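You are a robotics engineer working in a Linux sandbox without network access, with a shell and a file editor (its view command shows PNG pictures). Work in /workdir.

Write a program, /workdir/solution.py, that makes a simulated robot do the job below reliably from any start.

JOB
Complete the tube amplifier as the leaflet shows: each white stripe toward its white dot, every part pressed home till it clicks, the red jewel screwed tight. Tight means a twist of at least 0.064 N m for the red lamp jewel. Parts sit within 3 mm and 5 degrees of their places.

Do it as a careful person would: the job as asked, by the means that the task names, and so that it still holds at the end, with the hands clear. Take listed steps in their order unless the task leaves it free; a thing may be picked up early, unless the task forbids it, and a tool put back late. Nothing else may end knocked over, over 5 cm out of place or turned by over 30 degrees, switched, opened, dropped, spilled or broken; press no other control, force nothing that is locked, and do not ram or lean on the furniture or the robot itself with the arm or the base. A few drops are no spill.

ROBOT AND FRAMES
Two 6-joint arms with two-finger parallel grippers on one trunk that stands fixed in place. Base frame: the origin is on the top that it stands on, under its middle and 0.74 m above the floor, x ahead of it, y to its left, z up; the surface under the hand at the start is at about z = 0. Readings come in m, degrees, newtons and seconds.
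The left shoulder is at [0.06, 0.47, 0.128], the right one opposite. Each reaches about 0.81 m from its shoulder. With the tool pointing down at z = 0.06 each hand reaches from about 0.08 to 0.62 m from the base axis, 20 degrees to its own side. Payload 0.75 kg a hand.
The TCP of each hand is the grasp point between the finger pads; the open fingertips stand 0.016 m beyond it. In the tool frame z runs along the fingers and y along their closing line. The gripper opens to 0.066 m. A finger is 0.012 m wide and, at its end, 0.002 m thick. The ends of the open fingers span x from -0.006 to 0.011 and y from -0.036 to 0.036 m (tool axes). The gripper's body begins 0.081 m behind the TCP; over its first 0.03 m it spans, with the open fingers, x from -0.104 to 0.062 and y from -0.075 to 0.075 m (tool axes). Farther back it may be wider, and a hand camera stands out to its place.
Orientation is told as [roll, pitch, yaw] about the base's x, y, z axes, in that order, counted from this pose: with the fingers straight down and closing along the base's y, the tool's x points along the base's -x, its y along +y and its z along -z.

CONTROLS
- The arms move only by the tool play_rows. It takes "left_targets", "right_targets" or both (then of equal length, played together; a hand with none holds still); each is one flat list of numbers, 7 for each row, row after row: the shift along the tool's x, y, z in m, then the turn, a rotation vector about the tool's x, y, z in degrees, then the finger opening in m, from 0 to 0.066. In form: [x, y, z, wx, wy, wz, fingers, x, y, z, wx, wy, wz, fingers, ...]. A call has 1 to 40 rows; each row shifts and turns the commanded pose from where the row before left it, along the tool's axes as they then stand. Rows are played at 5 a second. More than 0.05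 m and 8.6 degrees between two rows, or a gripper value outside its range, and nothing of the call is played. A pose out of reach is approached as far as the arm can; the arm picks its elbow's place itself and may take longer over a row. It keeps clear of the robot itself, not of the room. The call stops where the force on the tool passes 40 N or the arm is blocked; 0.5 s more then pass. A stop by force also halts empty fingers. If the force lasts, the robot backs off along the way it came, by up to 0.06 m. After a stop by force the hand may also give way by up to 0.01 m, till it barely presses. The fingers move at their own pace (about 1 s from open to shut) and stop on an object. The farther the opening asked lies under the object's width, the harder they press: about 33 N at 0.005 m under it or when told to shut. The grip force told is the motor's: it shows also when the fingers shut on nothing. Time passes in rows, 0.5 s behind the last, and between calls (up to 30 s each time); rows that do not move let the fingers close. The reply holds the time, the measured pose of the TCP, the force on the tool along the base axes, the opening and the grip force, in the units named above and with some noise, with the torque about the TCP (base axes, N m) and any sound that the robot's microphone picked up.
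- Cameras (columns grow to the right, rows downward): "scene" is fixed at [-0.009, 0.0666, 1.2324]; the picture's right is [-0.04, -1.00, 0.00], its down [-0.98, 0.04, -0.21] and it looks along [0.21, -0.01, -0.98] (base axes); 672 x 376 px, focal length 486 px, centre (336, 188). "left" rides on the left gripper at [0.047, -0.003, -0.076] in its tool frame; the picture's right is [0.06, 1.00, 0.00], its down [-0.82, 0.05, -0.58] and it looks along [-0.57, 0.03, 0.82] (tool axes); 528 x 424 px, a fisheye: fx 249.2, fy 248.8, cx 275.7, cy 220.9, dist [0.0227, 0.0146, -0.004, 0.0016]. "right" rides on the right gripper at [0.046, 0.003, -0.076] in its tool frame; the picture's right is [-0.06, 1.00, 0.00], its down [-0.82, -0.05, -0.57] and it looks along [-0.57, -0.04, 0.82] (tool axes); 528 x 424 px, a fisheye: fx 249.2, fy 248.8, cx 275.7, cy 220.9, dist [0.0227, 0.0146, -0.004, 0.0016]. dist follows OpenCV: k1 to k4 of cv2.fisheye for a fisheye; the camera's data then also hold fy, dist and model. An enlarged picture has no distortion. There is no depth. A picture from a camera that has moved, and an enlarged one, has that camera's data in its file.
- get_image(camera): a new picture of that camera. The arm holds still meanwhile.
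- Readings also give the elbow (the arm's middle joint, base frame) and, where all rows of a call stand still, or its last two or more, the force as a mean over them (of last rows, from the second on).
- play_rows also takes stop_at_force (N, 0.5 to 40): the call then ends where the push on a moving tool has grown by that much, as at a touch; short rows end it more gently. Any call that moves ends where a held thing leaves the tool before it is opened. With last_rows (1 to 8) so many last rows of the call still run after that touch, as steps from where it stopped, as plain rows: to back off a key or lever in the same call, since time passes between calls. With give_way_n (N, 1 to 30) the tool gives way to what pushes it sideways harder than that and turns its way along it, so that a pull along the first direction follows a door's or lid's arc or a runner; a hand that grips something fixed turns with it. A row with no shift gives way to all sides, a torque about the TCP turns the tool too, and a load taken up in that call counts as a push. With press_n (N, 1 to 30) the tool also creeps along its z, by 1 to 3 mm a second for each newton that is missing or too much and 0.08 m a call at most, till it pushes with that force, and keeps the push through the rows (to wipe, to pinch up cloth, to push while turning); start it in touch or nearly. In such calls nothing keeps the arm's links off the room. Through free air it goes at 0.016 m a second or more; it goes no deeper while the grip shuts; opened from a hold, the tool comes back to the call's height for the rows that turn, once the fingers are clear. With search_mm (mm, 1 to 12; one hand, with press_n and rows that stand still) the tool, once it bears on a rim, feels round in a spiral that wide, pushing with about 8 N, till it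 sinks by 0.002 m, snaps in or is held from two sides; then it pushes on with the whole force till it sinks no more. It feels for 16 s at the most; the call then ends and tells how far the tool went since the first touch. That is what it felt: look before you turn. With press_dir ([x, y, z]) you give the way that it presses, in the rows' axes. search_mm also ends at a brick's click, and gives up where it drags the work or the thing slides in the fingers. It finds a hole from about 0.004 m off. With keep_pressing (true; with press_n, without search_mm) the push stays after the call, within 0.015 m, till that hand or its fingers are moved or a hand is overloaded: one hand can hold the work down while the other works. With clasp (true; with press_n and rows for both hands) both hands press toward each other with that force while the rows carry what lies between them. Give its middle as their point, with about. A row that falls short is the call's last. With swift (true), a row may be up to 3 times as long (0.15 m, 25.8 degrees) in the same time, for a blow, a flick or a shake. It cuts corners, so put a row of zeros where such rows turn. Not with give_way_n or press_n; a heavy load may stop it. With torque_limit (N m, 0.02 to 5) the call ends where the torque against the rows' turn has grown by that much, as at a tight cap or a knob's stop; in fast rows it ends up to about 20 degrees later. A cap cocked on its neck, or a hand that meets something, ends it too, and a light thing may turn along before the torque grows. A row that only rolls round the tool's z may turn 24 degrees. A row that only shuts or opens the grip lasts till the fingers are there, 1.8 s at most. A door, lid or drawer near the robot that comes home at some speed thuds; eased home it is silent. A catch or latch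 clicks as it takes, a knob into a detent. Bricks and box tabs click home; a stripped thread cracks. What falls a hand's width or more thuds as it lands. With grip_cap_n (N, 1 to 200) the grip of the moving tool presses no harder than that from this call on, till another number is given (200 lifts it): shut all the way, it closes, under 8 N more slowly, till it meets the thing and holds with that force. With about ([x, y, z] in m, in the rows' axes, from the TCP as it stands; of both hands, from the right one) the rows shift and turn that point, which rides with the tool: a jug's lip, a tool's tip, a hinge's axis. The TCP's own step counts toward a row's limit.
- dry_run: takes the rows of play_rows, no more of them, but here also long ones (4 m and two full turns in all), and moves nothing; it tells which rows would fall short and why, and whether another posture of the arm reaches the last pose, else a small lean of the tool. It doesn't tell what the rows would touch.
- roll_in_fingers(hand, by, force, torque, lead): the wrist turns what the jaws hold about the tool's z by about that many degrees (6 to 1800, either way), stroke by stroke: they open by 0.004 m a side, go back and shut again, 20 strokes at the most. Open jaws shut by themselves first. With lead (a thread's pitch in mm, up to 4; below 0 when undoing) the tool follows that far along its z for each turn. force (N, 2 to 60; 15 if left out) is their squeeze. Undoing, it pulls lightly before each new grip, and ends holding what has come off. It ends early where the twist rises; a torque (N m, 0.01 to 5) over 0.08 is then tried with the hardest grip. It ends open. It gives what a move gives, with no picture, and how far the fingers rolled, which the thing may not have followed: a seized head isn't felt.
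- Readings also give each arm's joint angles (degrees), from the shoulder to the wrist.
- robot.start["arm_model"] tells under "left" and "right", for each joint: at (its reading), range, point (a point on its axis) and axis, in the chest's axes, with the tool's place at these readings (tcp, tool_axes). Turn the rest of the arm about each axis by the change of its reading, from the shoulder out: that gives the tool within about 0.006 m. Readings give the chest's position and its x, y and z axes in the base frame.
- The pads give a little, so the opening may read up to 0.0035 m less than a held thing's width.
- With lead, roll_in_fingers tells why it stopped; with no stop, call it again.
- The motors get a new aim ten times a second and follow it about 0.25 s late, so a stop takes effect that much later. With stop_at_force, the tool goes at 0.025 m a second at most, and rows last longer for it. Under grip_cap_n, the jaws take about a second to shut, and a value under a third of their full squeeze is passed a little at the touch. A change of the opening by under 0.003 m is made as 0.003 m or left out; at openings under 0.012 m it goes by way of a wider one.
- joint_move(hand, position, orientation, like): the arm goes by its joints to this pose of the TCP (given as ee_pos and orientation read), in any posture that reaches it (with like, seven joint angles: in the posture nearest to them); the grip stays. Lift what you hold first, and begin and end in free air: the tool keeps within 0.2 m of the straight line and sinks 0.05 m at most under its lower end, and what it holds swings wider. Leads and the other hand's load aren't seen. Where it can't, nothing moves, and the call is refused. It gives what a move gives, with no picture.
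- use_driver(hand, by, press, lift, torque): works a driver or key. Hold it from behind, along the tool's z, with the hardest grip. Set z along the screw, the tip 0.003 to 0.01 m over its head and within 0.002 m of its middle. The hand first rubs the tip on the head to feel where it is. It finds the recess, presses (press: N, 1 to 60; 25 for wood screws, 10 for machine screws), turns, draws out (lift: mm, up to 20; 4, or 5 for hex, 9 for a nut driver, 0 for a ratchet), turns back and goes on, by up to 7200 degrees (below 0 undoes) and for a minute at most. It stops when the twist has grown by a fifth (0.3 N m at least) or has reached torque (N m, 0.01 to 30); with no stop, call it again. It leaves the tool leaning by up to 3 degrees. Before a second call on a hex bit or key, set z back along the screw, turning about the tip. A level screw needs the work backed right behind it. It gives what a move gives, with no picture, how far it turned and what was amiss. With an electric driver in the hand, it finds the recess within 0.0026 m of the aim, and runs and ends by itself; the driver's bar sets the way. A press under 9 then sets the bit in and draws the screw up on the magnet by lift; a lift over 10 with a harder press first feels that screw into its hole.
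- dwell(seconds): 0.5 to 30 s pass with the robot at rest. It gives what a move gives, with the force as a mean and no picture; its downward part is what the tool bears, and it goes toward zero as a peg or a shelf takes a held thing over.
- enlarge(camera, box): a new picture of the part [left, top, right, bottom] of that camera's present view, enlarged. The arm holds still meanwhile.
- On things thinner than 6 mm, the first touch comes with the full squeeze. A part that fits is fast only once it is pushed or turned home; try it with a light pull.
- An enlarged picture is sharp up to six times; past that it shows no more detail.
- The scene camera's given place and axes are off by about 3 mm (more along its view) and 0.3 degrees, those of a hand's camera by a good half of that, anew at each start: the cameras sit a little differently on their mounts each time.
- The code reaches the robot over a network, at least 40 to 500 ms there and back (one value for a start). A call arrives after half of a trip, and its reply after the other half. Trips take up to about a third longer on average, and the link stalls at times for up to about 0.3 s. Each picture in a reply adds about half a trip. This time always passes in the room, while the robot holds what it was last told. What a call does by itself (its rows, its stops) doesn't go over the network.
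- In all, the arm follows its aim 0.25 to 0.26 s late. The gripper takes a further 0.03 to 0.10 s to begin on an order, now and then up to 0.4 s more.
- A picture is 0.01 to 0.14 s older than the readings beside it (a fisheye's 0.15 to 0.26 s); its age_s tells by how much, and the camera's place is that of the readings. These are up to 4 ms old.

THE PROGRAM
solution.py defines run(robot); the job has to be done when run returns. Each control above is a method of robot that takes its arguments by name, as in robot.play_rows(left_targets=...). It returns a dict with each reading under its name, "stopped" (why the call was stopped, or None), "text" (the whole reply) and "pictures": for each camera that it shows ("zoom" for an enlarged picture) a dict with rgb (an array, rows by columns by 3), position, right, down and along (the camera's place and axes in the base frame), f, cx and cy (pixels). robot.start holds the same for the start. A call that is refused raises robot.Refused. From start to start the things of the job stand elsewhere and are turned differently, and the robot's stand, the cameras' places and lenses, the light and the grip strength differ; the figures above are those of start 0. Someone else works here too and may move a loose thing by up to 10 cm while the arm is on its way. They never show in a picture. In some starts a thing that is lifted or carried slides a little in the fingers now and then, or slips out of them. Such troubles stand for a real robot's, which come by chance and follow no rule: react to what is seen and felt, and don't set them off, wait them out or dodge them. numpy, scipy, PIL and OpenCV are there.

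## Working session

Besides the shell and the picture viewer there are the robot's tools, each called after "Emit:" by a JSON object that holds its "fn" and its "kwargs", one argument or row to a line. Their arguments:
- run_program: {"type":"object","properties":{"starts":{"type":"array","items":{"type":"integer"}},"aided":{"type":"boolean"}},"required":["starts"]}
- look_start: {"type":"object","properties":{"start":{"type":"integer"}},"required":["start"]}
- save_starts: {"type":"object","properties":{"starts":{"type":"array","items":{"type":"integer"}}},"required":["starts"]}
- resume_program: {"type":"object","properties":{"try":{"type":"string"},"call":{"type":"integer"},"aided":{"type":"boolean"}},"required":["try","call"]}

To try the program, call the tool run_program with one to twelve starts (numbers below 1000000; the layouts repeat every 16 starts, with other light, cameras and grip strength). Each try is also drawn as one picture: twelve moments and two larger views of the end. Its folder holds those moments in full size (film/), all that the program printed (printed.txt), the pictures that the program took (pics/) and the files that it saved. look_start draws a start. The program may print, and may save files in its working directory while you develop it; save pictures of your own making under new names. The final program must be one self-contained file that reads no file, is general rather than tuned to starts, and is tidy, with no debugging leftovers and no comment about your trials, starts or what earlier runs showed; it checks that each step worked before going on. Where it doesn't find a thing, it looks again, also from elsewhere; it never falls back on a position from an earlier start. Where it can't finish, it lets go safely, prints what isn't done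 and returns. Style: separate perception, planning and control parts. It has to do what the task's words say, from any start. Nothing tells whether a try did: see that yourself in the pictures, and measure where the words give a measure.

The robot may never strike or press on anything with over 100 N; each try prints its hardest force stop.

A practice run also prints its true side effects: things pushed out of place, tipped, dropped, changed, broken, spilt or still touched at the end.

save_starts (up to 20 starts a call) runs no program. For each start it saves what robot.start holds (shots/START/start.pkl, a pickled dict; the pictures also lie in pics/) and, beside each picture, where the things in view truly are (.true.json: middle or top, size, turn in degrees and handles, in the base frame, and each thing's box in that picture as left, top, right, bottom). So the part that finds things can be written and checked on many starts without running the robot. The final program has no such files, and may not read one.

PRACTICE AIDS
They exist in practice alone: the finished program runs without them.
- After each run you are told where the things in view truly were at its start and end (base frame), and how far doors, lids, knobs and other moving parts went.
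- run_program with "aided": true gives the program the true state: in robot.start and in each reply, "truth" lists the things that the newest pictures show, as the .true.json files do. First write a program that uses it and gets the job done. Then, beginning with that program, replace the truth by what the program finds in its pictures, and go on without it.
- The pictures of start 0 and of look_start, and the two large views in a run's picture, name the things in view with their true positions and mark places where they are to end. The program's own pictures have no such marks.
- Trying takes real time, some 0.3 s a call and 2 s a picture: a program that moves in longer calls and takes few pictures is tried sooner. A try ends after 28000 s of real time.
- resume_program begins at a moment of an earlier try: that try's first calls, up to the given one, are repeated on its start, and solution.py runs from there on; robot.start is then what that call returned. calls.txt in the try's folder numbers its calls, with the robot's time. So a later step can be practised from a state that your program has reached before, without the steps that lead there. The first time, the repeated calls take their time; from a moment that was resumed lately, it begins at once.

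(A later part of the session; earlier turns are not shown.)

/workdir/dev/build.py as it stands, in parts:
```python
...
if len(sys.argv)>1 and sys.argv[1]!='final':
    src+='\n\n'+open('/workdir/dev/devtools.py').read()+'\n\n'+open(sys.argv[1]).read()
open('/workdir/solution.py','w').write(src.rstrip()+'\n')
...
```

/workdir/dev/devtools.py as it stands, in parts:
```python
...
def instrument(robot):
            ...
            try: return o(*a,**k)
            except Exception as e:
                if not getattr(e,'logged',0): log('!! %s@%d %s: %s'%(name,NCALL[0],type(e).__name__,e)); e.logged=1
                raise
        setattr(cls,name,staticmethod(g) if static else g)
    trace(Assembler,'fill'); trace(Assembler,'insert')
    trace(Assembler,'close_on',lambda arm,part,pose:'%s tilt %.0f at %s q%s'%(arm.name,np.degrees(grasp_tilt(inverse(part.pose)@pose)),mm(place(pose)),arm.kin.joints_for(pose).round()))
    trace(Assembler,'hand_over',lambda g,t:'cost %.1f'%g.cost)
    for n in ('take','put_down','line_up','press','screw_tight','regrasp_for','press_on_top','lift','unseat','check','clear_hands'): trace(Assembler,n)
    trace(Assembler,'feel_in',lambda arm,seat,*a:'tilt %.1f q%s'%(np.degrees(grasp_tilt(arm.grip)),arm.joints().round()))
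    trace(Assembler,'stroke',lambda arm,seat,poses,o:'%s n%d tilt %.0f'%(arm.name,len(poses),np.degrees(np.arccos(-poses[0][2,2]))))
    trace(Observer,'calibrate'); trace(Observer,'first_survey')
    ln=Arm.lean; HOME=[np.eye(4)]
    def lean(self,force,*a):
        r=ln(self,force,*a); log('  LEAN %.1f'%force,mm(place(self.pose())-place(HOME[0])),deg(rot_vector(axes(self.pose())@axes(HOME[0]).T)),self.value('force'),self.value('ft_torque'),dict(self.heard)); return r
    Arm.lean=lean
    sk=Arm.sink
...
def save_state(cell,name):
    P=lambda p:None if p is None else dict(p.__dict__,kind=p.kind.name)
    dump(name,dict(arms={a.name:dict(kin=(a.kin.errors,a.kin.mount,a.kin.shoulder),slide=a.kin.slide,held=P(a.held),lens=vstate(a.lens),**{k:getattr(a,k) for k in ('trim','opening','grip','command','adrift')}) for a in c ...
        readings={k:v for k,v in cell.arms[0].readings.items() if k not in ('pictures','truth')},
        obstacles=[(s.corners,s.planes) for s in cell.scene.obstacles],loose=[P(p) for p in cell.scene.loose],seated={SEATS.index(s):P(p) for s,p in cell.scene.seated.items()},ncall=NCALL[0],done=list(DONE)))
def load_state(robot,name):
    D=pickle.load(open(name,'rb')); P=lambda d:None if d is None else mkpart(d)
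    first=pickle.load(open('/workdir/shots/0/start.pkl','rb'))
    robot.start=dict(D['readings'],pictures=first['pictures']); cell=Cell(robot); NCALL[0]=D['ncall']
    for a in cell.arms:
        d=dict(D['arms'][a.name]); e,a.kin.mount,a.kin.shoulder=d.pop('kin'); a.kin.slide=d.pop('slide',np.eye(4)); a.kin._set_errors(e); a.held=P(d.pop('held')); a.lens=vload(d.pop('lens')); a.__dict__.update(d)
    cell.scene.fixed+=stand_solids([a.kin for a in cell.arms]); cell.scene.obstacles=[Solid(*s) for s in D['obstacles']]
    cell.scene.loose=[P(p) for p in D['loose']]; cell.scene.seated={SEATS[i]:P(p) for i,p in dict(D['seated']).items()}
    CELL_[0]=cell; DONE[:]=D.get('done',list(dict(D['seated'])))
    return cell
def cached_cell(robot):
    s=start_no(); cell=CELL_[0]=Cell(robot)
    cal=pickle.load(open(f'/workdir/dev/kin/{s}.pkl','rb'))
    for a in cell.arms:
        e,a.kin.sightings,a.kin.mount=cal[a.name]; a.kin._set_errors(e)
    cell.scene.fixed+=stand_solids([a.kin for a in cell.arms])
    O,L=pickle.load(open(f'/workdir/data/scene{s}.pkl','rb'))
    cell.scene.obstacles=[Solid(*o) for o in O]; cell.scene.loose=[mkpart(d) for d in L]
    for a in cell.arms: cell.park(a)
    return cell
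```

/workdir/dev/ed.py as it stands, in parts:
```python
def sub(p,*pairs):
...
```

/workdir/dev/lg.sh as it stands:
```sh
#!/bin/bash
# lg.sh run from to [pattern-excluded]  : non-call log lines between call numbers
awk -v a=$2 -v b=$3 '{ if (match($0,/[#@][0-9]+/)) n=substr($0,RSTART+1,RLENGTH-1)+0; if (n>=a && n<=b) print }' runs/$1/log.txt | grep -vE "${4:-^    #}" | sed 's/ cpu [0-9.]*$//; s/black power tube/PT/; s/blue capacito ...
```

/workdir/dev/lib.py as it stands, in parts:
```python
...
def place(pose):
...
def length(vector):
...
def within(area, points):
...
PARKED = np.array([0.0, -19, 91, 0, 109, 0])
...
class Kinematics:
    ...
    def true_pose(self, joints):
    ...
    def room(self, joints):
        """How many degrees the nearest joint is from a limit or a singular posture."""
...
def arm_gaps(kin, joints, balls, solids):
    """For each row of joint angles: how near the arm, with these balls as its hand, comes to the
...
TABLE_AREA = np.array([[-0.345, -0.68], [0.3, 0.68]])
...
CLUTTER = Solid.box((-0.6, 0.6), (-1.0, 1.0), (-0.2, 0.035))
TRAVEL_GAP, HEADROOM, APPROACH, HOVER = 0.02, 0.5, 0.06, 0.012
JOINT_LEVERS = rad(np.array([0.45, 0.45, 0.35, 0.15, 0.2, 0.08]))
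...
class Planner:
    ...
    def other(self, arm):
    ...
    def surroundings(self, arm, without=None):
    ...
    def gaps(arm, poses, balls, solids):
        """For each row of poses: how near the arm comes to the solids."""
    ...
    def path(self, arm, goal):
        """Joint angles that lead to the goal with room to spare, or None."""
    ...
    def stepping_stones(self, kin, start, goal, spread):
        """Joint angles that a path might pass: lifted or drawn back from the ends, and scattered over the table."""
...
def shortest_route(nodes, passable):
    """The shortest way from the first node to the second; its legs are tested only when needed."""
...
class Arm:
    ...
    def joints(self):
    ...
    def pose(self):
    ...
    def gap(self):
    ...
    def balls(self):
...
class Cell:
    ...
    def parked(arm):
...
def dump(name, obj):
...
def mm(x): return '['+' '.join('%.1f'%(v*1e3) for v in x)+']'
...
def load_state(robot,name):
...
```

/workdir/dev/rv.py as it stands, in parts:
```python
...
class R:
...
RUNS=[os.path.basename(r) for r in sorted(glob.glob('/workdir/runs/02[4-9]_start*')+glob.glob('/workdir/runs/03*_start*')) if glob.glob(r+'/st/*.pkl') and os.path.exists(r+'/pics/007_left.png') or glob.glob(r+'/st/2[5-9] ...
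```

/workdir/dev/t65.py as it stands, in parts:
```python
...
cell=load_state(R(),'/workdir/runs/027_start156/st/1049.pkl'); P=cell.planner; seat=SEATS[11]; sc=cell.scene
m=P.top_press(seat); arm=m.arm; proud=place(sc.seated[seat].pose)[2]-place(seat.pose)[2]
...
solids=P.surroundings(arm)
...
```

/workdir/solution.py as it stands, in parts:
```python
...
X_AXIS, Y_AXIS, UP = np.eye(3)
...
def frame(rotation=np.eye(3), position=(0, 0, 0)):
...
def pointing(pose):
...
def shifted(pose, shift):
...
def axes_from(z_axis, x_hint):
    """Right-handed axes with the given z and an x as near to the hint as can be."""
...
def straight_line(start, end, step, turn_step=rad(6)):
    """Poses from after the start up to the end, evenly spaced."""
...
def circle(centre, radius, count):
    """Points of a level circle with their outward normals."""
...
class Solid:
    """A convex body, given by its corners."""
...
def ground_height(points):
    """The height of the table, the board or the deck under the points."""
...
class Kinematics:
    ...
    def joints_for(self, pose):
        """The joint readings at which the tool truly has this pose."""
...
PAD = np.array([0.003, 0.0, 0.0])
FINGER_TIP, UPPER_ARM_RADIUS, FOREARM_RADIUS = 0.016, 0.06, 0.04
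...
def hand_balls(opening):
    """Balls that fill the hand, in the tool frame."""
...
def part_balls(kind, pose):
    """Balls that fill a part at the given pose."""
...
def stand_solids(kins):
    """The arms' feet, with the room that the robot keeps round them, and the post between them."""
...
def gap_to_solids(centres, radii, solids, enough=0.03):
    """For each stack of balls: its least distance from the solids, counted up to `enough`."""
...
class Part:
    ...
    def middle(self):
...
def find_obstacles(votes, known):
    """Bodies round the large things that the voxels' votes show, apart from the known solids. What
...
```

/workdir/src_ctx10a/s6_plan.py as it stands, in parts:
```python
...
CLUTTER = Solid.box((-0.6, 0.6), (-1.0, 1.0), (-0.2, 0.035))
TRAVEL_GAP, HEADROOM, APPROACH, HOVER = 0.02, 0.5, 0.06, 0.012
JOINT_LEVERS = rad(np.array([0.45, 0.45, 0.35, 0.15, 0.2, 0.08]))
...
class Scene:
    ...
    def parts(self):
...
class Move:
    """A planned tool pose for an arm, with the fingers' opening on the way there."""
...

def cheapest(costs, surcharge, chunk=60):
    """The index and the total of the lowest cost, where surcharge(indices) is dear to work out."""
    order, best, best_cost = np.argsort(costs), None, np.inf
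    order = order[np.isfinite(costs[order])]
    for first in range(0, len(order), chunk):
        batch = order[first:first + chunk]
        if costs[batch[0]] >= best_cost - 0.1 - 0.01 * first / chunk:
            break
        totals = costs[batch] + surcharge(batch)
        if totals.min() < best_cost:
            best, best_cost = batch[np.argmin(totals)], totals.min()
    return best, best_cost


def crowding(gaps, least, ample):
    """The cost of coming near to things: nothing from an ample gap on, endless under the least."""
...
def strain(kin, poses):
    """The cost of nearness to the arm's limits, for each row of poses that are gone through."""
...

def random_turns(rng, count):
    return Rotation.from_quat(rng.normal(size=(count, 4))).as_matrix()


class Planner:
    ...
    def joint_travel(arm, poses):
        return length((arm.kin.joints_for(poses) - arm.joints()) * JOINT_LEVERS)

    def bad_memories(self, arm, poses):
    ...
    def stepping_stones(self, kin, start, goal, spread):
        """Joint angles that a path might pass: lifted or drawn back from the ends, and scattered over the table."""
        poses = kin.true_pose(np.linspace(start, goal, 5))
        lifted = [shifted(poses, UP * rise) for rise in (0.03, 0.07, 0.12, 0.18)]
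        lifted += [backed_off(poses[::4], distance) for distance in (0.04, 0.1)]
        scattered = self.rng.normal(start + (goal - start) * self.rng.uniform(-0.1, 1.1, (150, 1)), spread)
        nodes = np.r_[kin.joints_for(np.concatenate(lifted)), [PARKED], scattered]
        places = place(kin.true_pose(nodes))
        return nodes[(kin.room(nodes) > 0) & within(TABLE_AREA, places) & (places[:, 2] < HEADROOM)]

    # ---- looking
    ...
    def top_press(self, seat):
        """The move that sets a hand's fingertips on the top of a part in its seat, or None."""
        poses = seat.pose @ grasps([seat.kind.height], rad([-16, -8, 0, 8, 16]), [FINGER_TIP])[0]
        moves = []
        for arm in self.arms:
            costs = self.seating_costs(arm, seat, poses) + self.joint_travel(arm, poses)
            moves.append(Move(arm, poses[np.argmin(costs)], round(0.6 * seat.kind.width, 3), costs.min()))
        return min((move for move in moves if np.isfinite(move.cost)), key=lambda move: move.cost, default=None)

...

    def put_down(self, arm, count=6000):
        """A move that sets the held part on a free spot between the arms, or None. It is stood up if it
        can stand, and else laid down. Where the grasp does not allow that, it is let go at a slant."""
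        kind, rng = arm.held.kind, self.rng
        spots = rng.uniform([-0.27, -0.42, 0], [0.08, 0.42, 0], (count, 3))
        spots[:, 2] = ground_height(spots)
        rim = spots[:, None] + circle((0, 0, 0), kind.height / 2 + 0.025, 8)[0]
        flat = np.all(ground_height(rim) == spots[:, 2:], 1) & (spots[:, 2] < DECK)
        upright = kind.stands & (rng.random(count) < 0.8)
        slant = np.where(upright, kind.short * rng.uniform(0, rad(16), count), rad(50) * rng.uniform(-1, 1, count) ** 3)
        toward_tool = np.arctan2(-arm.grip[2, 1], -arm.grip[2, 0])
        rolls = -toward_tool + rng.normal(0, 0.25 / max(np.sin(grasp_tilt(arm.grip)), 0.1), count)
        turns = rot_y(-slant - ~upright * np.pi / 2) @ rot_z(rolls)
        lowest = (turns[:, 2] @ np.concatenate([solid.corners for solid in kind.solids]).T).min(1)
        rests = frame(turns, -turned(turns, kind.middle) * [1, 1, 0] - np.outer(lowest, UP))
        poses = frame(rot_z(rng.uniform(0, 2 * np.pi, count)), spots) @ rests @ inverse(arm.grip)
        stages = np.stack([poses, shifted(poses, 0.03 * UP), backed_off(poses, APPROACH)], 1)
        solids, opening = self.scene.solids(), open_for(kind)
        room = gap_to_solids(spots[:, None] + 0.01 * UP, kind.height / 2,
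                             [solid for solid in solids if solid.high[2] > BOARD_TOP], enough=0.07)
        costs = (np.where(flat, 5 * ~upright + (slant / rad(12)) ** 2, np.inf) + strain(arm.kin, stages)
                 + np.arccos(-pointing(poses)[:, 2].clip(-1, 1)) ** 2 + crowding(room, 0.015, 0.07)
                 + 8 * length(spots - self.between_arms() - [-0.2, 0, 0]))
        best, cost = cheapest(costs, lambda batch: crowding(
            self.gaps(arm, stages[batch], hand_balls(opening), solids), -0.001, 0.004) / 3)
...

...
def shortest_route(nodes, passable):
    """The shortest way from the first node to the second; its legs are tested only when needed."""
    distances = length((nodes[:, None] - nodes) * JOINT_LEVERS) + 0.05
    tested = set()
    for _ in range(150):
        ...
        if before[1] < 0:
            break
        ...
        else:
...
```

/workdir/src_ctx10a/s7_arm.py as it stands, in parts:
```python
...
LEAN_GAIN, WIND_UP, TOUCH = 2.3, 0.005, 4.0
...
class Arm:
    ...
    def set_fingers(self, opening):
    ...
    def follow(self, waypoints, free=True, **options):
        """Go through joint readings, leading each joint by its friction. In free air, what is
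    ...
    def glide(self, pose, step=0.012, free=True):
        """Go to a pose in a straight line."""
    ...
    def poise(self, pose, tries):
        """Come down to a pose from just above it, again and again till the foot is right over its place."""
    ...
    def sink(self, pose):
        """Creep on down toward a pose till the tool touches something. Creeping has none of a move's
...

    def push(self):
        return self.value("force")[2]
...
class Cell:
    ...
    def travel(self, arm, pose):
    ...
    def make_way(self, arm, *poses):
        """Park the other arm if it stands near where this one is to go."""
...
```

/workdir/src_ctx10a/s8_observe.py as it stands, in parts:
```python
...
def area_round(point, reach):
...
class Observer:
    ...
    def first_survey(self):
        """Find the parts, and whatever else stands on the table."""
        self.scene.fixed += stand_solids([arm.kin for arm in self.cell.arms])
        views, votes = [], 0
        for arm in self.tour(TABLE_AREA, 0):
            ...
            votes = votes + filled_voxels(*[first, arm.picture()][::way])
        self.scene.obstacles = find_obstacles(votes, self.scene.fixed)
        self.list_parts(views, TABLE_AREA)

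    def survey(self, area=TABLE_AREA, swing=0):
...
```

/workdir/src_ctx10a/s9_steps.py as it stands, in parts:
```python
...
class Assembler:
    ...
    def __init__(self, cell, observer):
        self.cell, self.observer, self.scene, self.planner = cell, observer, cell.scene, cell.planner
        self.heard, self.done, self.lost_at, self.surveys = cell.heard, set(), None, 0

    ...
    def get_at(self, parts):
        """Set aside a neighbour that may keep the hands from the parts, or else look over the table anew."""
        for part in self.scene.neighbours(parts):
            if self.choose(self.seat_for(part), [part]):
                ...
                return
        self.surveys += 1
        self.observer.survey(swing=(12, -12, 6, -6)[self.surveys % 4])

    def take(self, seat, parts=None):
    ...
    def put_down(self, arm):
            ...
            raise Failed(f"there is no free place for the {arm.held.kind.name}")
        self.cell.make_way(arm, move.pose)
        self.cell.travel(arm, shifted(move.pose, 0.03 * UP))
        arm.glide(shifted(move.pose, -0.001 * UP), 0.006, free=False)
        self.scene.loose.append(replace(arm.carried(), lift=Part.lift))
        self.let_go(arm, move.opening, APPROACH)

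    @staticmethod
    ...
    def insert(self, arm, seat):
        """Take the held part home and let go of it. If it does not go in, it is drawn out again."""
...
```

```bash
cd /workdir; dev/lg.sh 027_start156 1036 1062 XXXX 200 | cut -c1-200 | head -60; cd dev; cat >> t65.py <<'EOF'
r=cell.other(arm)
print('other park',[P.path(r,PARKED) is not None for i in range(6)])
print(arm_gaps(r.kin,np.stack([r.joints(),PARKED]),r.balls(),P.surroundings(r)), r.gap())
for i,s in enumerate(P.surroundings(r)):
    g=arm_gaps(r.kin,r.joints()[None],r.balls(),[s])[0]
    if g<0.025: print(i,round(g,4),mm(s.low),mm(s.high))
print(P.gaps(arm, m.pose[None,None], arm.balls(), r.solids()))
EOF
python3 t65.py
```

```text
    #1036 t1391.4 l play1 p[-70.4 93.2 180.6] F[-0.2, -0.8, -2.9] T[-0.01, -0.01, -0.04] gap 25.7/33 
    #1037 t1392.2 l play1 p[-69.8 91.9 175.3] F[0.5, -0.5, 1.7] T[0.04, 0.0, 0.01] gap 25.7/33 
  POISE tries 4 [0.4 -0.2 1.9]
    #1038 t1393.9 l play5 p[-70.6 92.3 162.9] F[1.0, -0.8, 1.6] T[0.02, -0.02, 0.08] gap 25.7/33 
    #1039 t1395.5 l play5 p[-70.0 91.8 150.8] F[-0.1, -0.4, 1.5] T[0.04, -0.01, 0.01] gap 25.7/33 
    #1040 t1397.1 l play5 p[-70.3 92.5 139.1] F[0.2, -1.0, 0.7] T[0.02, 0.03, 0.03] gap 25.7/33 
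    #1041 t1398.7 l play5 p[-70.1 91.9 126.5] F[0.3, -0.7, 1.7] T[0.05, 0.0, 0.01] gap 25.7/34 
    #1042 t1400.4 l play5 p[-70.1 92.0 115.5] F[0.6, -1.1, 1.5] T[0.02, 0.01, 0.02] gap 25.7/33 
    #1043 t1402.0 l play5 p[-69.8 91.1 111.6] F[-0.8, 0.7, 9.6] T[0.13, 0.05, 0.03] gap 25.7/33 
    #1044 t1403.6 l play5 p[-70.0 91.6 111.7] F[0.0, 1.2, 4.7] T[-0.04, -0.04, 0.05] gap 25.7/33 
  SINK from [0.4 -0.2 63.9] to [0.1 -0.7 0.2] tcp [-0.0 -0.3 0.2] calls 7 [0.0, 1.2, 4.7] {}
PRESS@1044 t1404 
    #1045 t1404.6 l play1 p[-70.7 91.6 111.3] F[-0.8, -1.0, 0.9] T[0.01, -0.03, 0.01] gap 37.0/0 
    #1046 t1406.5 l play6 p[-70.2 93.6 162.5] F[-0.4, 0.2, -2.2] T[-0.05, -0.01, 0.0] gap 37.0/0 
CHECK@1046 t1406 
    #1047 t1407.6 l dwel p[-70.1 93.5 163.0] F[0.6, -0.7, -2.3] T[-0.05, -0.01, -0.02] gap 37.0/0 
  measure_at_rest@1049 SH r=0.724 score [0.71 0.62] moved [0.4 0.4 1.7] turn [0.5 0.3 -0.0] at [-68.6 95.1 58.9] axis [0.2 -0.1] roll 0.2 known 0 stripes []
PRESS_ON_TOP@1049 t1408 
!! press_on_top@1049 Failed: there is no free way for the right arm
FILL@1049 t1408 11 SH 2 attempt 2
PRESS_ON_TOP@1049 t1408 
!! press_on_top@1049 Failed: there is no free way for the right arm
FILL@1049 t1408 11 SH 2 attempt 3
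FOLLOW_CHASSIS@1049 t1408 
    #1050 t1420.8 r play36 p[-47.6 -494.2 324.0] F[0.1, -0.3, -2.7] T[-0.02, -0.04, 0.05] gap 66.0/0 
    #1051 t1421.6 l join p[-69.2 91.8 166.7] F[1.3, -2.7, 0.4] T[0.03, 0.02, 0.03] gap 37.0/0 
    #1052 t1424.7 l play12 p[-93.9 82.8 198.6] F[1.8, -3.8, 1.1] T[-0.03, 0.03, -0.06] gap 37.0/0 
    #1053 t1425.8 l dwel p[-94.0 82.8 198.7] F[1.5, -3.7, 1.3] T[-0.05, 0.04, -0.04] gap 37.0/0 
    #1055 t1428.1 l play7 p[-55.3 134.1 185.8] F[3.0, -3.5, 1.0] T[0.0, 0.0, 0.04] gap 37.0/0 
    #1056 t1429.2 l dwel p[-55.6 134.1 185.8] F[2.6, -3.8, 0.7] T[-0.05, -0.04, 0.04] gap 37.0/0 
    #1058 t1432.0 l play9 p[14.1 111.9 181.5] F[-3.8, 3.3, -0.7] T[0.08, 0.07, 0.0] gap 37.0/0 
    #1059 t1433.1 l dwel p[14.7 110.2 181.5] F[-4.4, 2.3, -2.0] T[0.03, -0.02, 0.07] gap 37.0/0 
    #1061 t1438.1 l play20 p[-109.3 118.4 189.2] F[2.3, -3.7, 1.2] T[0.04, 0.04, -0.03] gap 37.0/0 
    #1062 t1439.2 l dwel p[-109.5 118.3 189.2] F[2.1, -2.7, 1.1] T[-0.01, 0.0, -0.03] gap 37.0/0 
left 0.5874284644778625 0.0018863401021807433 [array([ 58.,  10.,  90.,   0.,  79., -37.]), array([  88.,   20.,  111., -124.,   49.,  -86.])] [  59.   10.   91.    0.   78. -110.] 0.037 ['[-70.1 93.5 163.0]', '[-125.5 22.8 157.2]']
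[0.0258 0.0198] [0.03 0.03]
True True True True True True park True
other park [False, False, True, False, False, False]
[0.0252 0.03  ] 0.066
[0.021]
```

```bash
cd /workdir/dev; cat > t66.py <<'EOF'
from rv import *
import time
part=int(sys.argv[1]); hard=[]
files=[f for r in RUNS if r[:3] in('026','027') for f in sorted(glob.glob(f'/workdir/runs/{r}/st/*.pkl'))][part::2]
n=0;t=time.time()
for f in files:
    cell=load_state(R(),f); P=cell.planner
    for i,a in enumerate(cell.arms):
        if cell.parked(a): continue
        n+=1; c=time.time(); ok=P.path(a,PARKED) is not None; c=time.time()-c
        if not ok or c>1.5: hard.append((f,i)); print(f[14:],i,ok,round(c,1),a.joints().round(),flush=True)
print(n,len(hard),time.time()-t); dump(f'/workdir/data/hard{part}',hard)
EOF
python3 t66.py 0 > /tmp/a.txt 2>&1 & python3 t66.py 1 > /tmp/b.txt 2>&1; wait; cat /tmp/a.txt /tmp/b.txt
```

```text
027_start146/st/393.pkl 0 True 2.0 [ 83.  35.  78. -76.  74. -69.]
027_start150/st/466.pkl 0 True 2.2 [ 85.  48.  56. -68.  90. -82.]
027_start151/st/453.pkl 1 True 2.3 [ 85.  54.  44. -70.  49. -90.]
027_start156/st/1049.pkl 1 False 2.2 [  88.   20.  111. -124.   49.  -86.]
027_start158/st/395.pkl 0 True 2.1 [  85.   51.   51.  -73.   91. -102.]
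231 5 33.553892612457275
026_start143/st/825.pkl 0 True 3.2 [  88.   18.  115.  -99.   64. -105.]
027_start146/st/1010.pkl 1 True 1.6 [  86.   25.  102. -124.   41.  -71.]
027_start151/st/416.pkl 1 True 1.6 [ 85.  52.  49. -71.  88. -87.]
027_start156/st/1240.pkl 0 True 1.8 [ 112.    5.  126.  -79.   72. -109.]
230 4 31.29496717453003
```

```bash
cd /workdir/dev; cat > t67.py <<'EOF'
from rv import *
import time
hard=pickle.load(open('/workdir/data/hard0.pkl','rb'))+pickle.load(open('/workdir/data/hard1.pkl','rb'))
def path(self, arm, goal, mode):
    start, balls = arm.joints(), arm.balls()
    solids = self.surroundings(arm) + [CLUTTER]
    ends = np.stack([start, goal])
    end_gaps = np.stack([arm_gaps(arm.kin, ends, balls, solids[:-1]), arm_gaps(arm.kin, ends, balls, solids[-1:])])
    def clear(joints):
        from_ends = length((joints[:, None] - ends) * JOINT_LEVERS)
        needed = np.minimum(end_gaps[:, None] - 0.002 + 0.12 * from_ends, TRAVEL_GAP).min(-1)
        return ((arm_gaps(arm.kin, joints, balls, solids[:-1]) > needed[0])
                & (arm_gaps(arm.kin, joints, balls, solids[-1:]) > needed[1]))
    def passable(a, b):
        return clear(np.linspace(a, b, int(length((b - a) * JOINT_LEVERS) / 0.015) + 3)[1:-1]).all()
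    def way_out(joints,step):
        for _ in range(8):
            near = self.rng.normal(joints, step / JOINT_LEVERS, (80, 6))
            near = near[(arm.kin.room(near) > 0) & clear(near)]
            if mode==1: key=length((near - PARKED) * JOINT_LEVERS)
            else: key=-place(arm.kin.true_pose(near))[:,2]
            joints = next((q for q in near[np.argsort(key)] if passable(joints, q)), joints)
            yield joints
    if passable(start, goal): return [goal],0
    for k,spread in enumerate((12, 30, 6, 50, 20)):
        nodes = self.stepping_stones(arm.kin, start, goal, spread)
        extra=[q for e in ends for q in way_out(e,(0.012,0.02,0.006)[k%3])] if mode and k else np.zeros((0,6))
        route = shortest_route(np.r_[ends, extra, nodes[clear(nodes)][:70-len(extra)*2]], passable)
        if route: return route,k+1
    return None,9
for mode in map(int,sys.argv[1:]):
  for f,i in hard:
    cell=load_state(R(),f); P=cell.planner; t=time.time()
    r=[path(P,cell.arms[i],PARKED,mode) for _ in range(10)]
    print(mode,f[14:],[k for _,k in r],[len(x) for x,_ in r if x],'%.1f'%((time.time()-t)/10),flush=True)
EOF
python3 t67.py 0 > /tmp/a.txt 2>&1 & python3 t67.py 1 2 > /tmp/b.txt 2>&1; wait; cat /tmp/a.txt /tmp/b.txt
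```

```text
0 027_start146/st/393.pkl [2, 2, 2, 2, 2, 2, 1, 2, 4, 2] [3, 2, 2, 2, 2, 2, 3, 2, 3, 2] 1.4
0 027_start150/st/466.pkl [2, 1, 2, 2, 4, 2, 2, 4, 2, 2] [2, 2, 2, 2, 4, 4, 2, 4, 3, 2] 1.7
0 027_start151/st/453.pkl [2, 1, 1, 1, 2, 4, 2, 1, 1, 1] [2, 2, 2, 2, 2, 2, 2, 2, 2, 2] 0.9
0 027_start156/st/1049.pkl [9, 9, 5, 9, 9, 9, 9, 9, 9, 9] [2] 1.5
0 027_start158/st/395.pkl [2, 2, 1, 1, 2, 2, 2, 1, 1, 1] [2, 2, 4, 2, 2, 2, 2, 2, 2, 2] 1.0
0 026_start143/st/825.pkl [4, 1, 1, 2, 1, 1, 1, 2, 1, 1] [3, 2, 3, 4, 2, 2, 3, 3, 2, 2] 0.9
0 027_start146/st/1010.pkl [2, 1, 2, 5, 2, 1, 1, 1, 3, 2] [2, 3, 2, 2, 2, 3, 3, 3, 2, 3] 1.2
0 027_start151/st/416.pkl [2, 2, 2, 4, 2, 2, 2, 4, 4, 4] [2, 2, 2, 3, 3, 2, 2, 2, 3, 2] 2.0
0 027_start156/st/1240.pkl [2, 2, 1, 1, 1, 1, 1, 1, 1, 1] [3, 2, 2, 3, 3, 2, 3, 3, 3, 3] 0.8
1 027_start146/st/393.pkl [2, 2, 5, 2, 2, 1, 2, 1, 2, 1] [2, 3, 2, 2, 2, 2, 2, 2, 3, 2] 1.6
1 027_start150/st/466.pkl [9, 5, 9, 4, 9, 5, 9, 9, 9, 9] [3, 2, 2] 6.4
1 027_start151/st/453.pkl [2, 1, 2, 2, 1, 5, 1, 1, 1, 2] [2, 2, 3, 2, 2, 2, 2, 2, 2, 3] 1.6
1 027_start156/st/1049.pkl [5, 9, 2, 2, 4, 9, 2, 2, 5, 2] [4, 4, 3, 3, 4, 3, 3, 3] 2.9
1 027_start158/st/395.pkl [5, 2, 2, 2, 2, 1, 2, 2, 2, 2] [2, 2, 2, 2, 2, 2, 3, 2, 2, 2] 1.2
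1 026_start143/st/825.pkl [9, 5, 1, 5, 1, 9, 1, 4, 2, 1] [2, 3, 3, 3, 3, 3, 3, 2] 2.5
1 027_start146/st/1010.pkl [2, 4, 1, 4, 5, 2, 4, 1, 1, 5] [3, 3, 2, 4, 3, 2, 3, 3, 2, 2] 2.0
1 027_start151/st/416.pkl [5, 9, 2, 9, 9, 9, 9, 9, 1, 9] [2, 2, 2] 3.7
1 027_start156/st/1240.pkl [5, 1, 1, 1, 1, 1, 1, 1, 2, 1] [2, 3, 3, 2, 2, 3, 2, 2, 2, 2] 0.8
2 027_start146/st/393.pkl [4, 1, 4, 2, 4, 2, 2, 1, 4, 2] [3, 3, 3, 2, 2, 3, 2, 2, 2, 3] 1.9
2 027_start150/st/466.pkl [5, 9, 2, 2, 4, 2, 4, 2, 2, 2] [3, 3, 2, 2, 2, 3, 3, 2, 2] 2.2
2 027_start151/st/453.pkl [2, 1, 2, 2, 1, 4, 1, 1, 1, 2] [2, 2, 2, 3, 2, 3, 2, 2, 2, 2] 0.9
2 027_start156/st/1049.pkl [4, 9, 9, 2, 9, 9, 9, 9, 9, 9] [3, 4] 3.0
2 027_start158/st/395.pkl [5, 5, 2, 2, 2, 2, 2, 1, 1, 1] [2, 2, 3, 2, 2, 2, 2, 3, 2, 2] 1.6
2 026_start143/st/825.pkl [2, 1, 2, 1, 1, 1, 2, 2, 2, 9] [3, 3, 2, 3, 3, 3, 2, 2, 2] 1.2
2 027_start146/st/1010.pkl [5, 1, 1, 1, 2, 2, 2, 9, 4, 4] [3, 2, 3, 3, 3, 3, 3, 3, 3] 1.7
2 027_start151/st/416.pkl [5, 9, 2, 4, 2, 9, 2, 9, 9, 9] [2, 2, 2, 2, 3] 2.9
2 027_start156/st/1240.pkl [2, 1, 1, 1, 2, 2, 1, 1, 1, 1] [2, 2, 3, 3, 3, 2, 2, 2, 2, 3] 0.7
```

```bash
cd /workdir/dev; cat > t68.py <<'EOF'
from rv import *
import time
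hard=pickle.load(open('/workdir/data/hard0.pkl','rb'))+pickle.load(open('/workdir/data/hard1.pkl','rb'))
def path(self, arm, goal, step):
    start, balls = arm.joints(), arm.balls()
    solids = self.surroundings(arm) + [CLUTTER]
    ends = np.stack([start, goal])
    end_gaps = np.stack([arm_gaps(arm.kin, ends, balls, solids[:-1]), arm_gaps(arm.kin, ends, balls, solids[-1:])])
    def clear(joints):
        from_ends = length((joints[:, None] - ends) * JOINT_LEVERS)
        needed = np.minimum(end_gaps[:, None] - 0.002 + 0.12 * from_ends, TRAVEL_GAP).min(-1)
        places = place(arm.kin.true_pose(joints))
        return ((arm_gaps(arm.kin, joints, balls, solids[:-1]) > needed[0])
                & (arm_gaps(arm.kin, joints, balls, solids[-1:]) > needed[1]))
    def passable(a, b):
        return clear(np.linspace(a, b, int(length((b - a) * JOINT_LEVERS) / 0.015) + 3)[1:-1]).all()
    def fit(nodes):
        places = place(arm.kin.true_pose(nodes))
        return nodes[(arm.kin.room(nodes) > 0) & within(TABLE_AREA, places) & (places[:, 2] < HEADROOM) & clear(nodes)]
    def nearest(tree,q): return min(tree,key=lambda b:length((b[-1]-q)*JOINT_LEVERS))
    trees=[[[e]] for e in ends]
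    for turn in range(300):
        mine,other=trees[turn%2],trees[1-turn%2]
        tip=max((mine[k] for k in self.rng.integers(len(mine),size=3)),key=lambda b:length((b[-1]-b[0])*JOINT_LEVERS))
        for q in fit(self.rng.normal(tip[-1],step/JOINT_LEVERS,(20,6)))[:1]:
            b=nearest(mine,q)
            if passable(b[-1],q):
                mine.append(b+[q]); far=nearest(other,q)
                if passable(q,far[-1]):
                    return shortest_route(np.array([*ends,*mine[-1][1:],*far[1:]]),passable),turn
    return None,999
for step in map(float,sys.argv[1:]):
  for f,i in hard:
    cell=load_state(R(),f); P=cell.planner; t=time.time()
    r=[path(P,cell.arms[i],PARKED,step) for _ in range(8)]
    print(step,f[14:],[k for _,k in r],[len(x) for x,_ in r if x],'%.1f'%((time.time()-t)/8),flush=True)
EOF
python3 t68.py 0.02 > /tmp/a.txt 2>&1 & python3 t68.py 0.04 > /tmp/b.txt 2>&1; wait; cat /tmp/a.txt /tmp/b.txt
```

```text
0.02 027_start146/st/393.pkl [52, 999, 140, 999, 999, 138, 70, 88] [3, 2, 3, 3, 3] 1.5
0.02 027_start150/st/466.pkl [999, 246, 999, 999, 86, 999, 94, 64] [4, 3, 3, 4] 2.0
0.02 027_start151/st/453.pkl [34, 96, 64, 44, 69, 53, 218, 160] [2, 2, 4, 3, 3, 3, 3] 1.4
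0.02 027_start156/st/1049.pkl [62, 6, 46, 40, 8, 999, 176, 48] [2, 4, 3, 2, 3, 3, 2] 0.9
0.02 027_start158/st/395.pkl [197, 259, 239, 999, 186, 999, 64, 40] [2, 3, 3, 2, 2, 2] 2.0
0.02 026_start143/st/825.pkl [90, 40, 22, 146, 122, 14, 76, 22] [2, 2, 2, 2, 2, 2, 3, 2] 0.7
0.02 027_start146/st/1010.pkl [197, 46, 26, 10, 16, 18, 12, 196] [3, 4, 2, 3, 3, 2, 2, 3] 0.8
0.02 027_start151/st/416.pkl [114, 999, 999, 271, 999, 205, 999, 259] [3, 2] 2.4
0.02 027_start156/st/1240.pkl [88, 999, 93, 112, 64, 78, 96, 999] [3, 2, 3, 2, 3, 2] 1.5
0.04 027_start146/st/393.pkl [34, 999, 92, 34, 66, 8, 90, 24] [2, 3, 2, 2, 2, 3, 2] 0.9
0.04 027_start150/st/466.pkl [42, 14, 28, 88, 72, 43, 22, 130] [2, 3, 4, 4, 2, 4, 3, 2] 0.6
0.04 027_start151/st/453.pkl [112, 16, 30, 30, 128, 14, 5, 29] [3, 2, 3, 3, 2, 3, 2, 3] 0.5
0.04 027_start156/st/1049.pkl [24, 6, 26, 22, 53, 32, 30, 34] [3, 3, 3, 3, 2, 3, 4, 2] 0.3
0.04 027_start158/st/395.pkl [40, 9, 27, 25, 240, 13, 30, 28] [2, 4, 3, 3, 4, 4, 3, 2] 0.6
0.04 026_start143/st/825.pkl [48, 2, 14, 14, 12, 7, 34, 30] [2, 2, 2, 2, 2, 3, 2, 2] 0.3
0.04 027_start146/st/1010.pkl [30, 14, 28, 86, 32, 4, 1, 60] [4, 3, 2, 4, 3, 3, 3, 4] 0.6
0.04 027_start151/st/416.pkl [42, 29, 76, 47, 48, 999, 22, 133] [3, 3, 2, 4, 3, 3, 3] 1.5
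0.04 027_start156/st/1240.pkl [10, 32, 10, 5, 12, 67, 123, 6] [3, 3, 3, 3, 2, 3, 3, 3] 0.5
```

```bash
cd /workdir; cat > /tmp/edit1.py <<'EOF'
import sys; sys.path.insert(0,'dev')
from ed import sub
sub('src/s6_plan.py',
'''        if passable(start, goal):
            return [goal]
        for spread in (12, 30, 6, 50, 20):
            nodes = self.stepping_stones(arm.kin, start, goal, spread)
            route = shortest_route(np.r_[ends, nodes[clear(nodes)][:70]], passable)
            if route:
                return route
        return None

    def stepping_stones(self, kin, start, goal, spread):
        """Joint angles that a path might pass: lifted or drawn back from the ends, and scattered over the table."""
''','''        def usable(nodes):
            places = place(arm.kin.true_pose(nodes))
            over_table = within(TABLE_AREA, places) & (places[:, 2] < HEADROOM)
            return nodes[over_table & (arm.kin.room(nodes) > 0) & clear(nodes)]

        if passable(start, goal):
            return [goal]
        for spread in (12, 30, 6, 50, 20):
            nodes = usable(self.stepping_stones(arm.kin, start, goal, spread))
            route = shortest_route(np.r_[ends, nodes[:70]], passable)
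            if route:
                return route
        return shortest_route(np.array([*ends, *self.winding_way(ends, usable, passable)]), passable)

    def stepping_stones(self, kin, start, goal, spread):
        """Joint angles that a path might pass: lifted or drawn back from the ends, and scattered between them."""
''',
'''        nodes = np.r_[kin.joints_for(np.concatenate(lifted)), [PARKED], scattered]
        places = place(kin.true_pose(nodes))
        return nodes[(kin.room(nodes) > 0) & within(TABLE_AREA, places) & (places[:, 2] < HEADROOM)]
''','''        return np.r_[kin.joints_for(np.concatenate(lifted)), [PARKED], scattered]

    def winding_way(self, ends, usable, passable):
        """Joint angles that lead out of a cramped place: from both ends, trees of short legs are grown
        till they meet. A tree is a list of branches, and a branch a list of joint angles."""
        def nearest(tree, joints):
            return min(tree, key=lambda branch: joint_distance(branch[-1], joints))

        growing, other = [[ends[0]]], [[ends[1]]]
        for _ in range(600):
            picks = [growing[k] for k in self.rng.integers(len(growing), size=3)]
            tip = max(picks, key=lambda branch: joint_distance(branch[0], branch[-1]))[-1]
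            for joints in usable(self.rng.normal(tip, 0.04 / JOINT_LEVERS, (20, 6)))[:1]:
                near, far = nearest(growing, joints), nearest(other, joints)
                if passable(near[-1], joints):
                    growing.append([*near, joints])
                    if passable(joints, far[-1]):
                        return [*near[1:], joints, *far[1:]]
            growing, other = other, growing
        return []
''',
'''            from_ends = length((joints[:, None] - ends) * JOINT_LEVERS)
''','''            from_ends = joint_distance(joints[:, None], ends)
''',
'''int(length((b - a) * JOINT_LEVERS) / 0.015)''','''int(joint_distance(a, b) / 0.015)''',
'''        return length((arm.kin.joints_for(poses) - arm.joints()) * JOINT_LEVERS)
''','''        return joint_distance(arm.kin.joints_for(poses), arm.joints())
''',
'''    distances = length((nodes[:, None] - nodes) * JOINT_LEVERS) + 0.05
''','''    distances = joint_distance(nodes[:, None], nodes) + 0.05
''',
'''def cheapest(costs, surcharge, chunk=60):''','''def joint_distance(a, b):
    """Roughly how far the arm sweeps between two sets of joint angles."""
    return length((a - b) * JOINT_LEVERS)


def cheapest(costs, surcharge, chunk=60):''',
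'''def random_turns(rng, count):''','''def astride(kind):
    """The opening at which the fingertips bear on a part's top."""
    return round(0.6 * kind.width, 3)


def random_turns(rng, count):''',
'''round(0.6 * seat.kind.width, 3), costs.min()''','''astride(seat.kind), costs.min()''',
'''    def put_down(self, arm, count=6000):''','''    def drag(self, part, count=3000):
        """A move that sets the fingertips on a loose part, with the level shift that gives the part the
        most room; or None."""
        solids, opening = self.scene.solids(part, tight=True), astride(part.kind)
        body, shifts = part_balls(part.kind, part.pose), circle((0, 0, 0), DRAG_LENGTH, 16)[0]
        walls = [solid for solid in solids if solid.high[2] > ground_height(part.middle) + 0.003]
        rooms = gap_to_solids(body[:, :3] + shifts[:, None], body[:, 3], walls)
        shift, top = shifts[np.argmax(rooms)], max(solid.high[2] for solid in part.solids())
        rotation = axes_from(self.rng.normal(-UP, 0.25, (count, 3)), self.rng.normal(size=(count, 3)))
        poses = frame(rotation, [*part.middle[:2], top - 0.1 * part.kind.width] - rotation @ (PAD + UP * FINGER_TIP))
        stages = np.stack([poses, shifted(poses, shift), shifted(poses, 0.03 * UP)], 1)
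        costs = length(rotation[:, 2, :2] / [0.5, 0.2]) ** 2 + 4 * (pointing(part.pose) @ rotation)[:, 1] ** 2
        moves = []
        for arm in self.arms:
            best, cost = cheapest(costs + strain(arm.kin, stages), lambda batch: crowding(
                self.gaps(arm, stages[batch], hand_balls(opening), solids), -0.001, 0.005))
            if best is not None and rooms.max() > 0:
                moves.append(Move(arm, poses[best], opening, cost))
        return (min(moves, key=lambda move: move.cost), shift) if moves else None

    def put_down(self, arm, count=6000):''',
'''TRAVEL_GAP, HEADROOM, APPROACH, HOVER = 0.02, 0.5, 0.06, 0.012''','''TRAVEL_GAP, HEADROOM, APPROACH, HOVER, DRAG_LENGTH = 0.02, 0.5, 0.06, 0.012, 0.025''')
sub('src/s8_observe.py',
'''        self.scene.fixed += stand_solids([arm.kin for arm in self.cell.arms])
''','''        self.scene.obstacles = stand_solids([arm.kin for arm in self.cell.arms])
''',
'''        self.scene.obstacles = find_obstacles(votes, self.scene.fixed)
''','''        self.scene.obstacles += find_obstacles(votes, self.scene.solids())
''')
sub('src/s7_arm.py',
'''    def push(self):''','''    def wipe(self, shift):
        """Slide along, bearing lightly on what the fingertips touch."""
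        poses = straight_line(self.pose(), shifted(self.pose(), shift), 0.003)
        self.follow(self.kin.joints_for(poses), free=False, press_n=TOUCH)
        self.adrift = True

    def push(self):''')
sub('src/s9_steps.py',
'''        """Set aside a neighbour that may keep the hands from the parts, or else look over the table anew."""
''','''        """Set aside a neighbour that may keep the hands from the parts. Or else, by turns, look over the
        table anew and drag a part into the open."""
''',
'''        self.surveys += 1
        self.observer.survey(swing=(12, -12, 6, -6)[self.surveys % 4])
''','''        self.searches += 1
        if self.searches % 2 or not any(map(self.drag_clear, parts)):
            self.observer.survey(swing=(12, -12, 6, -6, 0)[self.searches % 5])

    def drag_clear(self, part):
        """Pull a part away from what it lies against, and look where it then is. Tells whether there was room."""
        plan = self.planner.drag(part)
        if plan:
            move, shift = plan
            self.touch_down(move, 0.1 * part.kind.width)
            move.arm.wipe(shift)
            move.arm.glide(shifted(move.arm.pose(), 0.04 * UP), free=False)
            self.observer.survey(area_round(part.middle, 0.1))
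        return bool(plan)

    def touch_down(self, move, proud):
        """Lower the fingertips onto a part whose top may stand so much proud of the move's pose."""
        self.cell.make_way(move.arm, move.pose)
        move.arm.set_fingers(move.opening)
        self.cell.travel(move.arm, shifted(move.pose, (proud + 0.02) * UP))
        move.arm.poise(shifted(move.pose, (proud + 0.006) * UP), 3)
        move.arm.sink(move.pose)
''',
'''self.lost_at, self.surveys = ''','''self.lost_at, self.searches = ''',
'''        self.cell.make_way(arm, move.pose)
        arm.set_fingers(move.opening)
        self.cell.travel(arm, shifted(move.pose, (proud + 0.02) * UP))
        arm.poise(shifted(move.pose, (proud + 0.006) * UP), 3)
        arm.sink(move.pose)
        if arm.height_over''','''        self.touch_down(move, proud)
        if arm.height_over''')
sub('dev/devtools.py',
'''cell.scene.fixed+=stand_solids([a.kin for a in cell.arms]); cell.scene.obstacles=[Solid(*s) for s in D['obstacles']]''',
'''cell.scene.obstacles=([] if D.get('stands') else stand_solids([a.kin for a in cell.arms]))+[Solid(*s) for s in D['obstacles']]''',
'''ncall=NCALL[0],done''','''stands=1,ncall=NCALL[0],done''',
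'''    cell.scene.fixed+=stand_solids([a.kin for a in cell.arms])
    O,L''','''    O,L''',
'''cell.scene.obstacles=[Solid(*o) for o in O];''','''cell.scene.obstacles=stand_solids([a.kin for a in cell.arms])+[Solid(*o) for o in O];''',
"""'check','clear_hands')""","""'check','clear_hands','drag_clear','get_at')""")
EOF
python3 /tmp/edit1.py; python3 dev/build.py dev/h5.py; python3 dev/lint.py | grep -v "unused local"; cp dev/final_v1.py solution.py; cat dev/t52.py
```

```text
unused globals ['_', 'run']
unknown attrs []
stored never read []
long lines [] total 2767
from rv import *
import lib
bp=lib.best_parts; last=[None]
def best_parts(parts,*a):
    last[0]=parts; return bp(parts,*a)
lib.best_parts=best_parts
for run in sys.argv[1:] or RUNS:
    cell,Z,F=run_survey(run); sc=cell.scene; real=list(sc.loose); sc.loose=[]
    if os.environ.get('OBST'): sc.obstacles=find_obstacles(sum(filled_voxels(*(p if (p[1].eye-p[0].eye)@p[0].pose[:3,0]>0 else p[::-1])) for p in F),sc.fixed)
    for v in Z: v.blinds=sc.on_deck()
    t0=time.time(); got=find_parts(Z,KIT,sc.solids(tight=True))
    T=truth(int(run.split('start')[1]))[0]
    allp=bp(last[0],{k:9 for k in KIT},0.3,())
    def istrue(p): return any(KN.get(t[0]) is p.kind and length(t[1]-p.middle)<0.008 for t in T)
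    miss=[t for t in T if not any(KN.get(t[0]) is p.kind and length(t[1]-p.middle)<0.008 for p in got)]
    st=[p for p in allp if p.kind is SHIELD and istrue(p) and abs(p.pose[2,2])>.9]
    print(run,'%.0fs'%(time.time()-t0),'min %s'%min((round(p.score,2),p.kind.name) for p in got).__repr__(),'standing shield',[round(p.score,2) for p in st],'MISS',[(t[0],mm(t[1])) for t in miss],'EXTRA',[(p.kind.name,round(p.score,2),mm(p.middle)) for p in allp if p not in got],flush=True)
```

Emit:
{"fn": "save_starts", "kwargs": {
  "starts": [174]
}}

```text
shots/174: start.pkl, pics/000_scene.true.json, pics/000_right.true.json, pics/000_left.true.json
```

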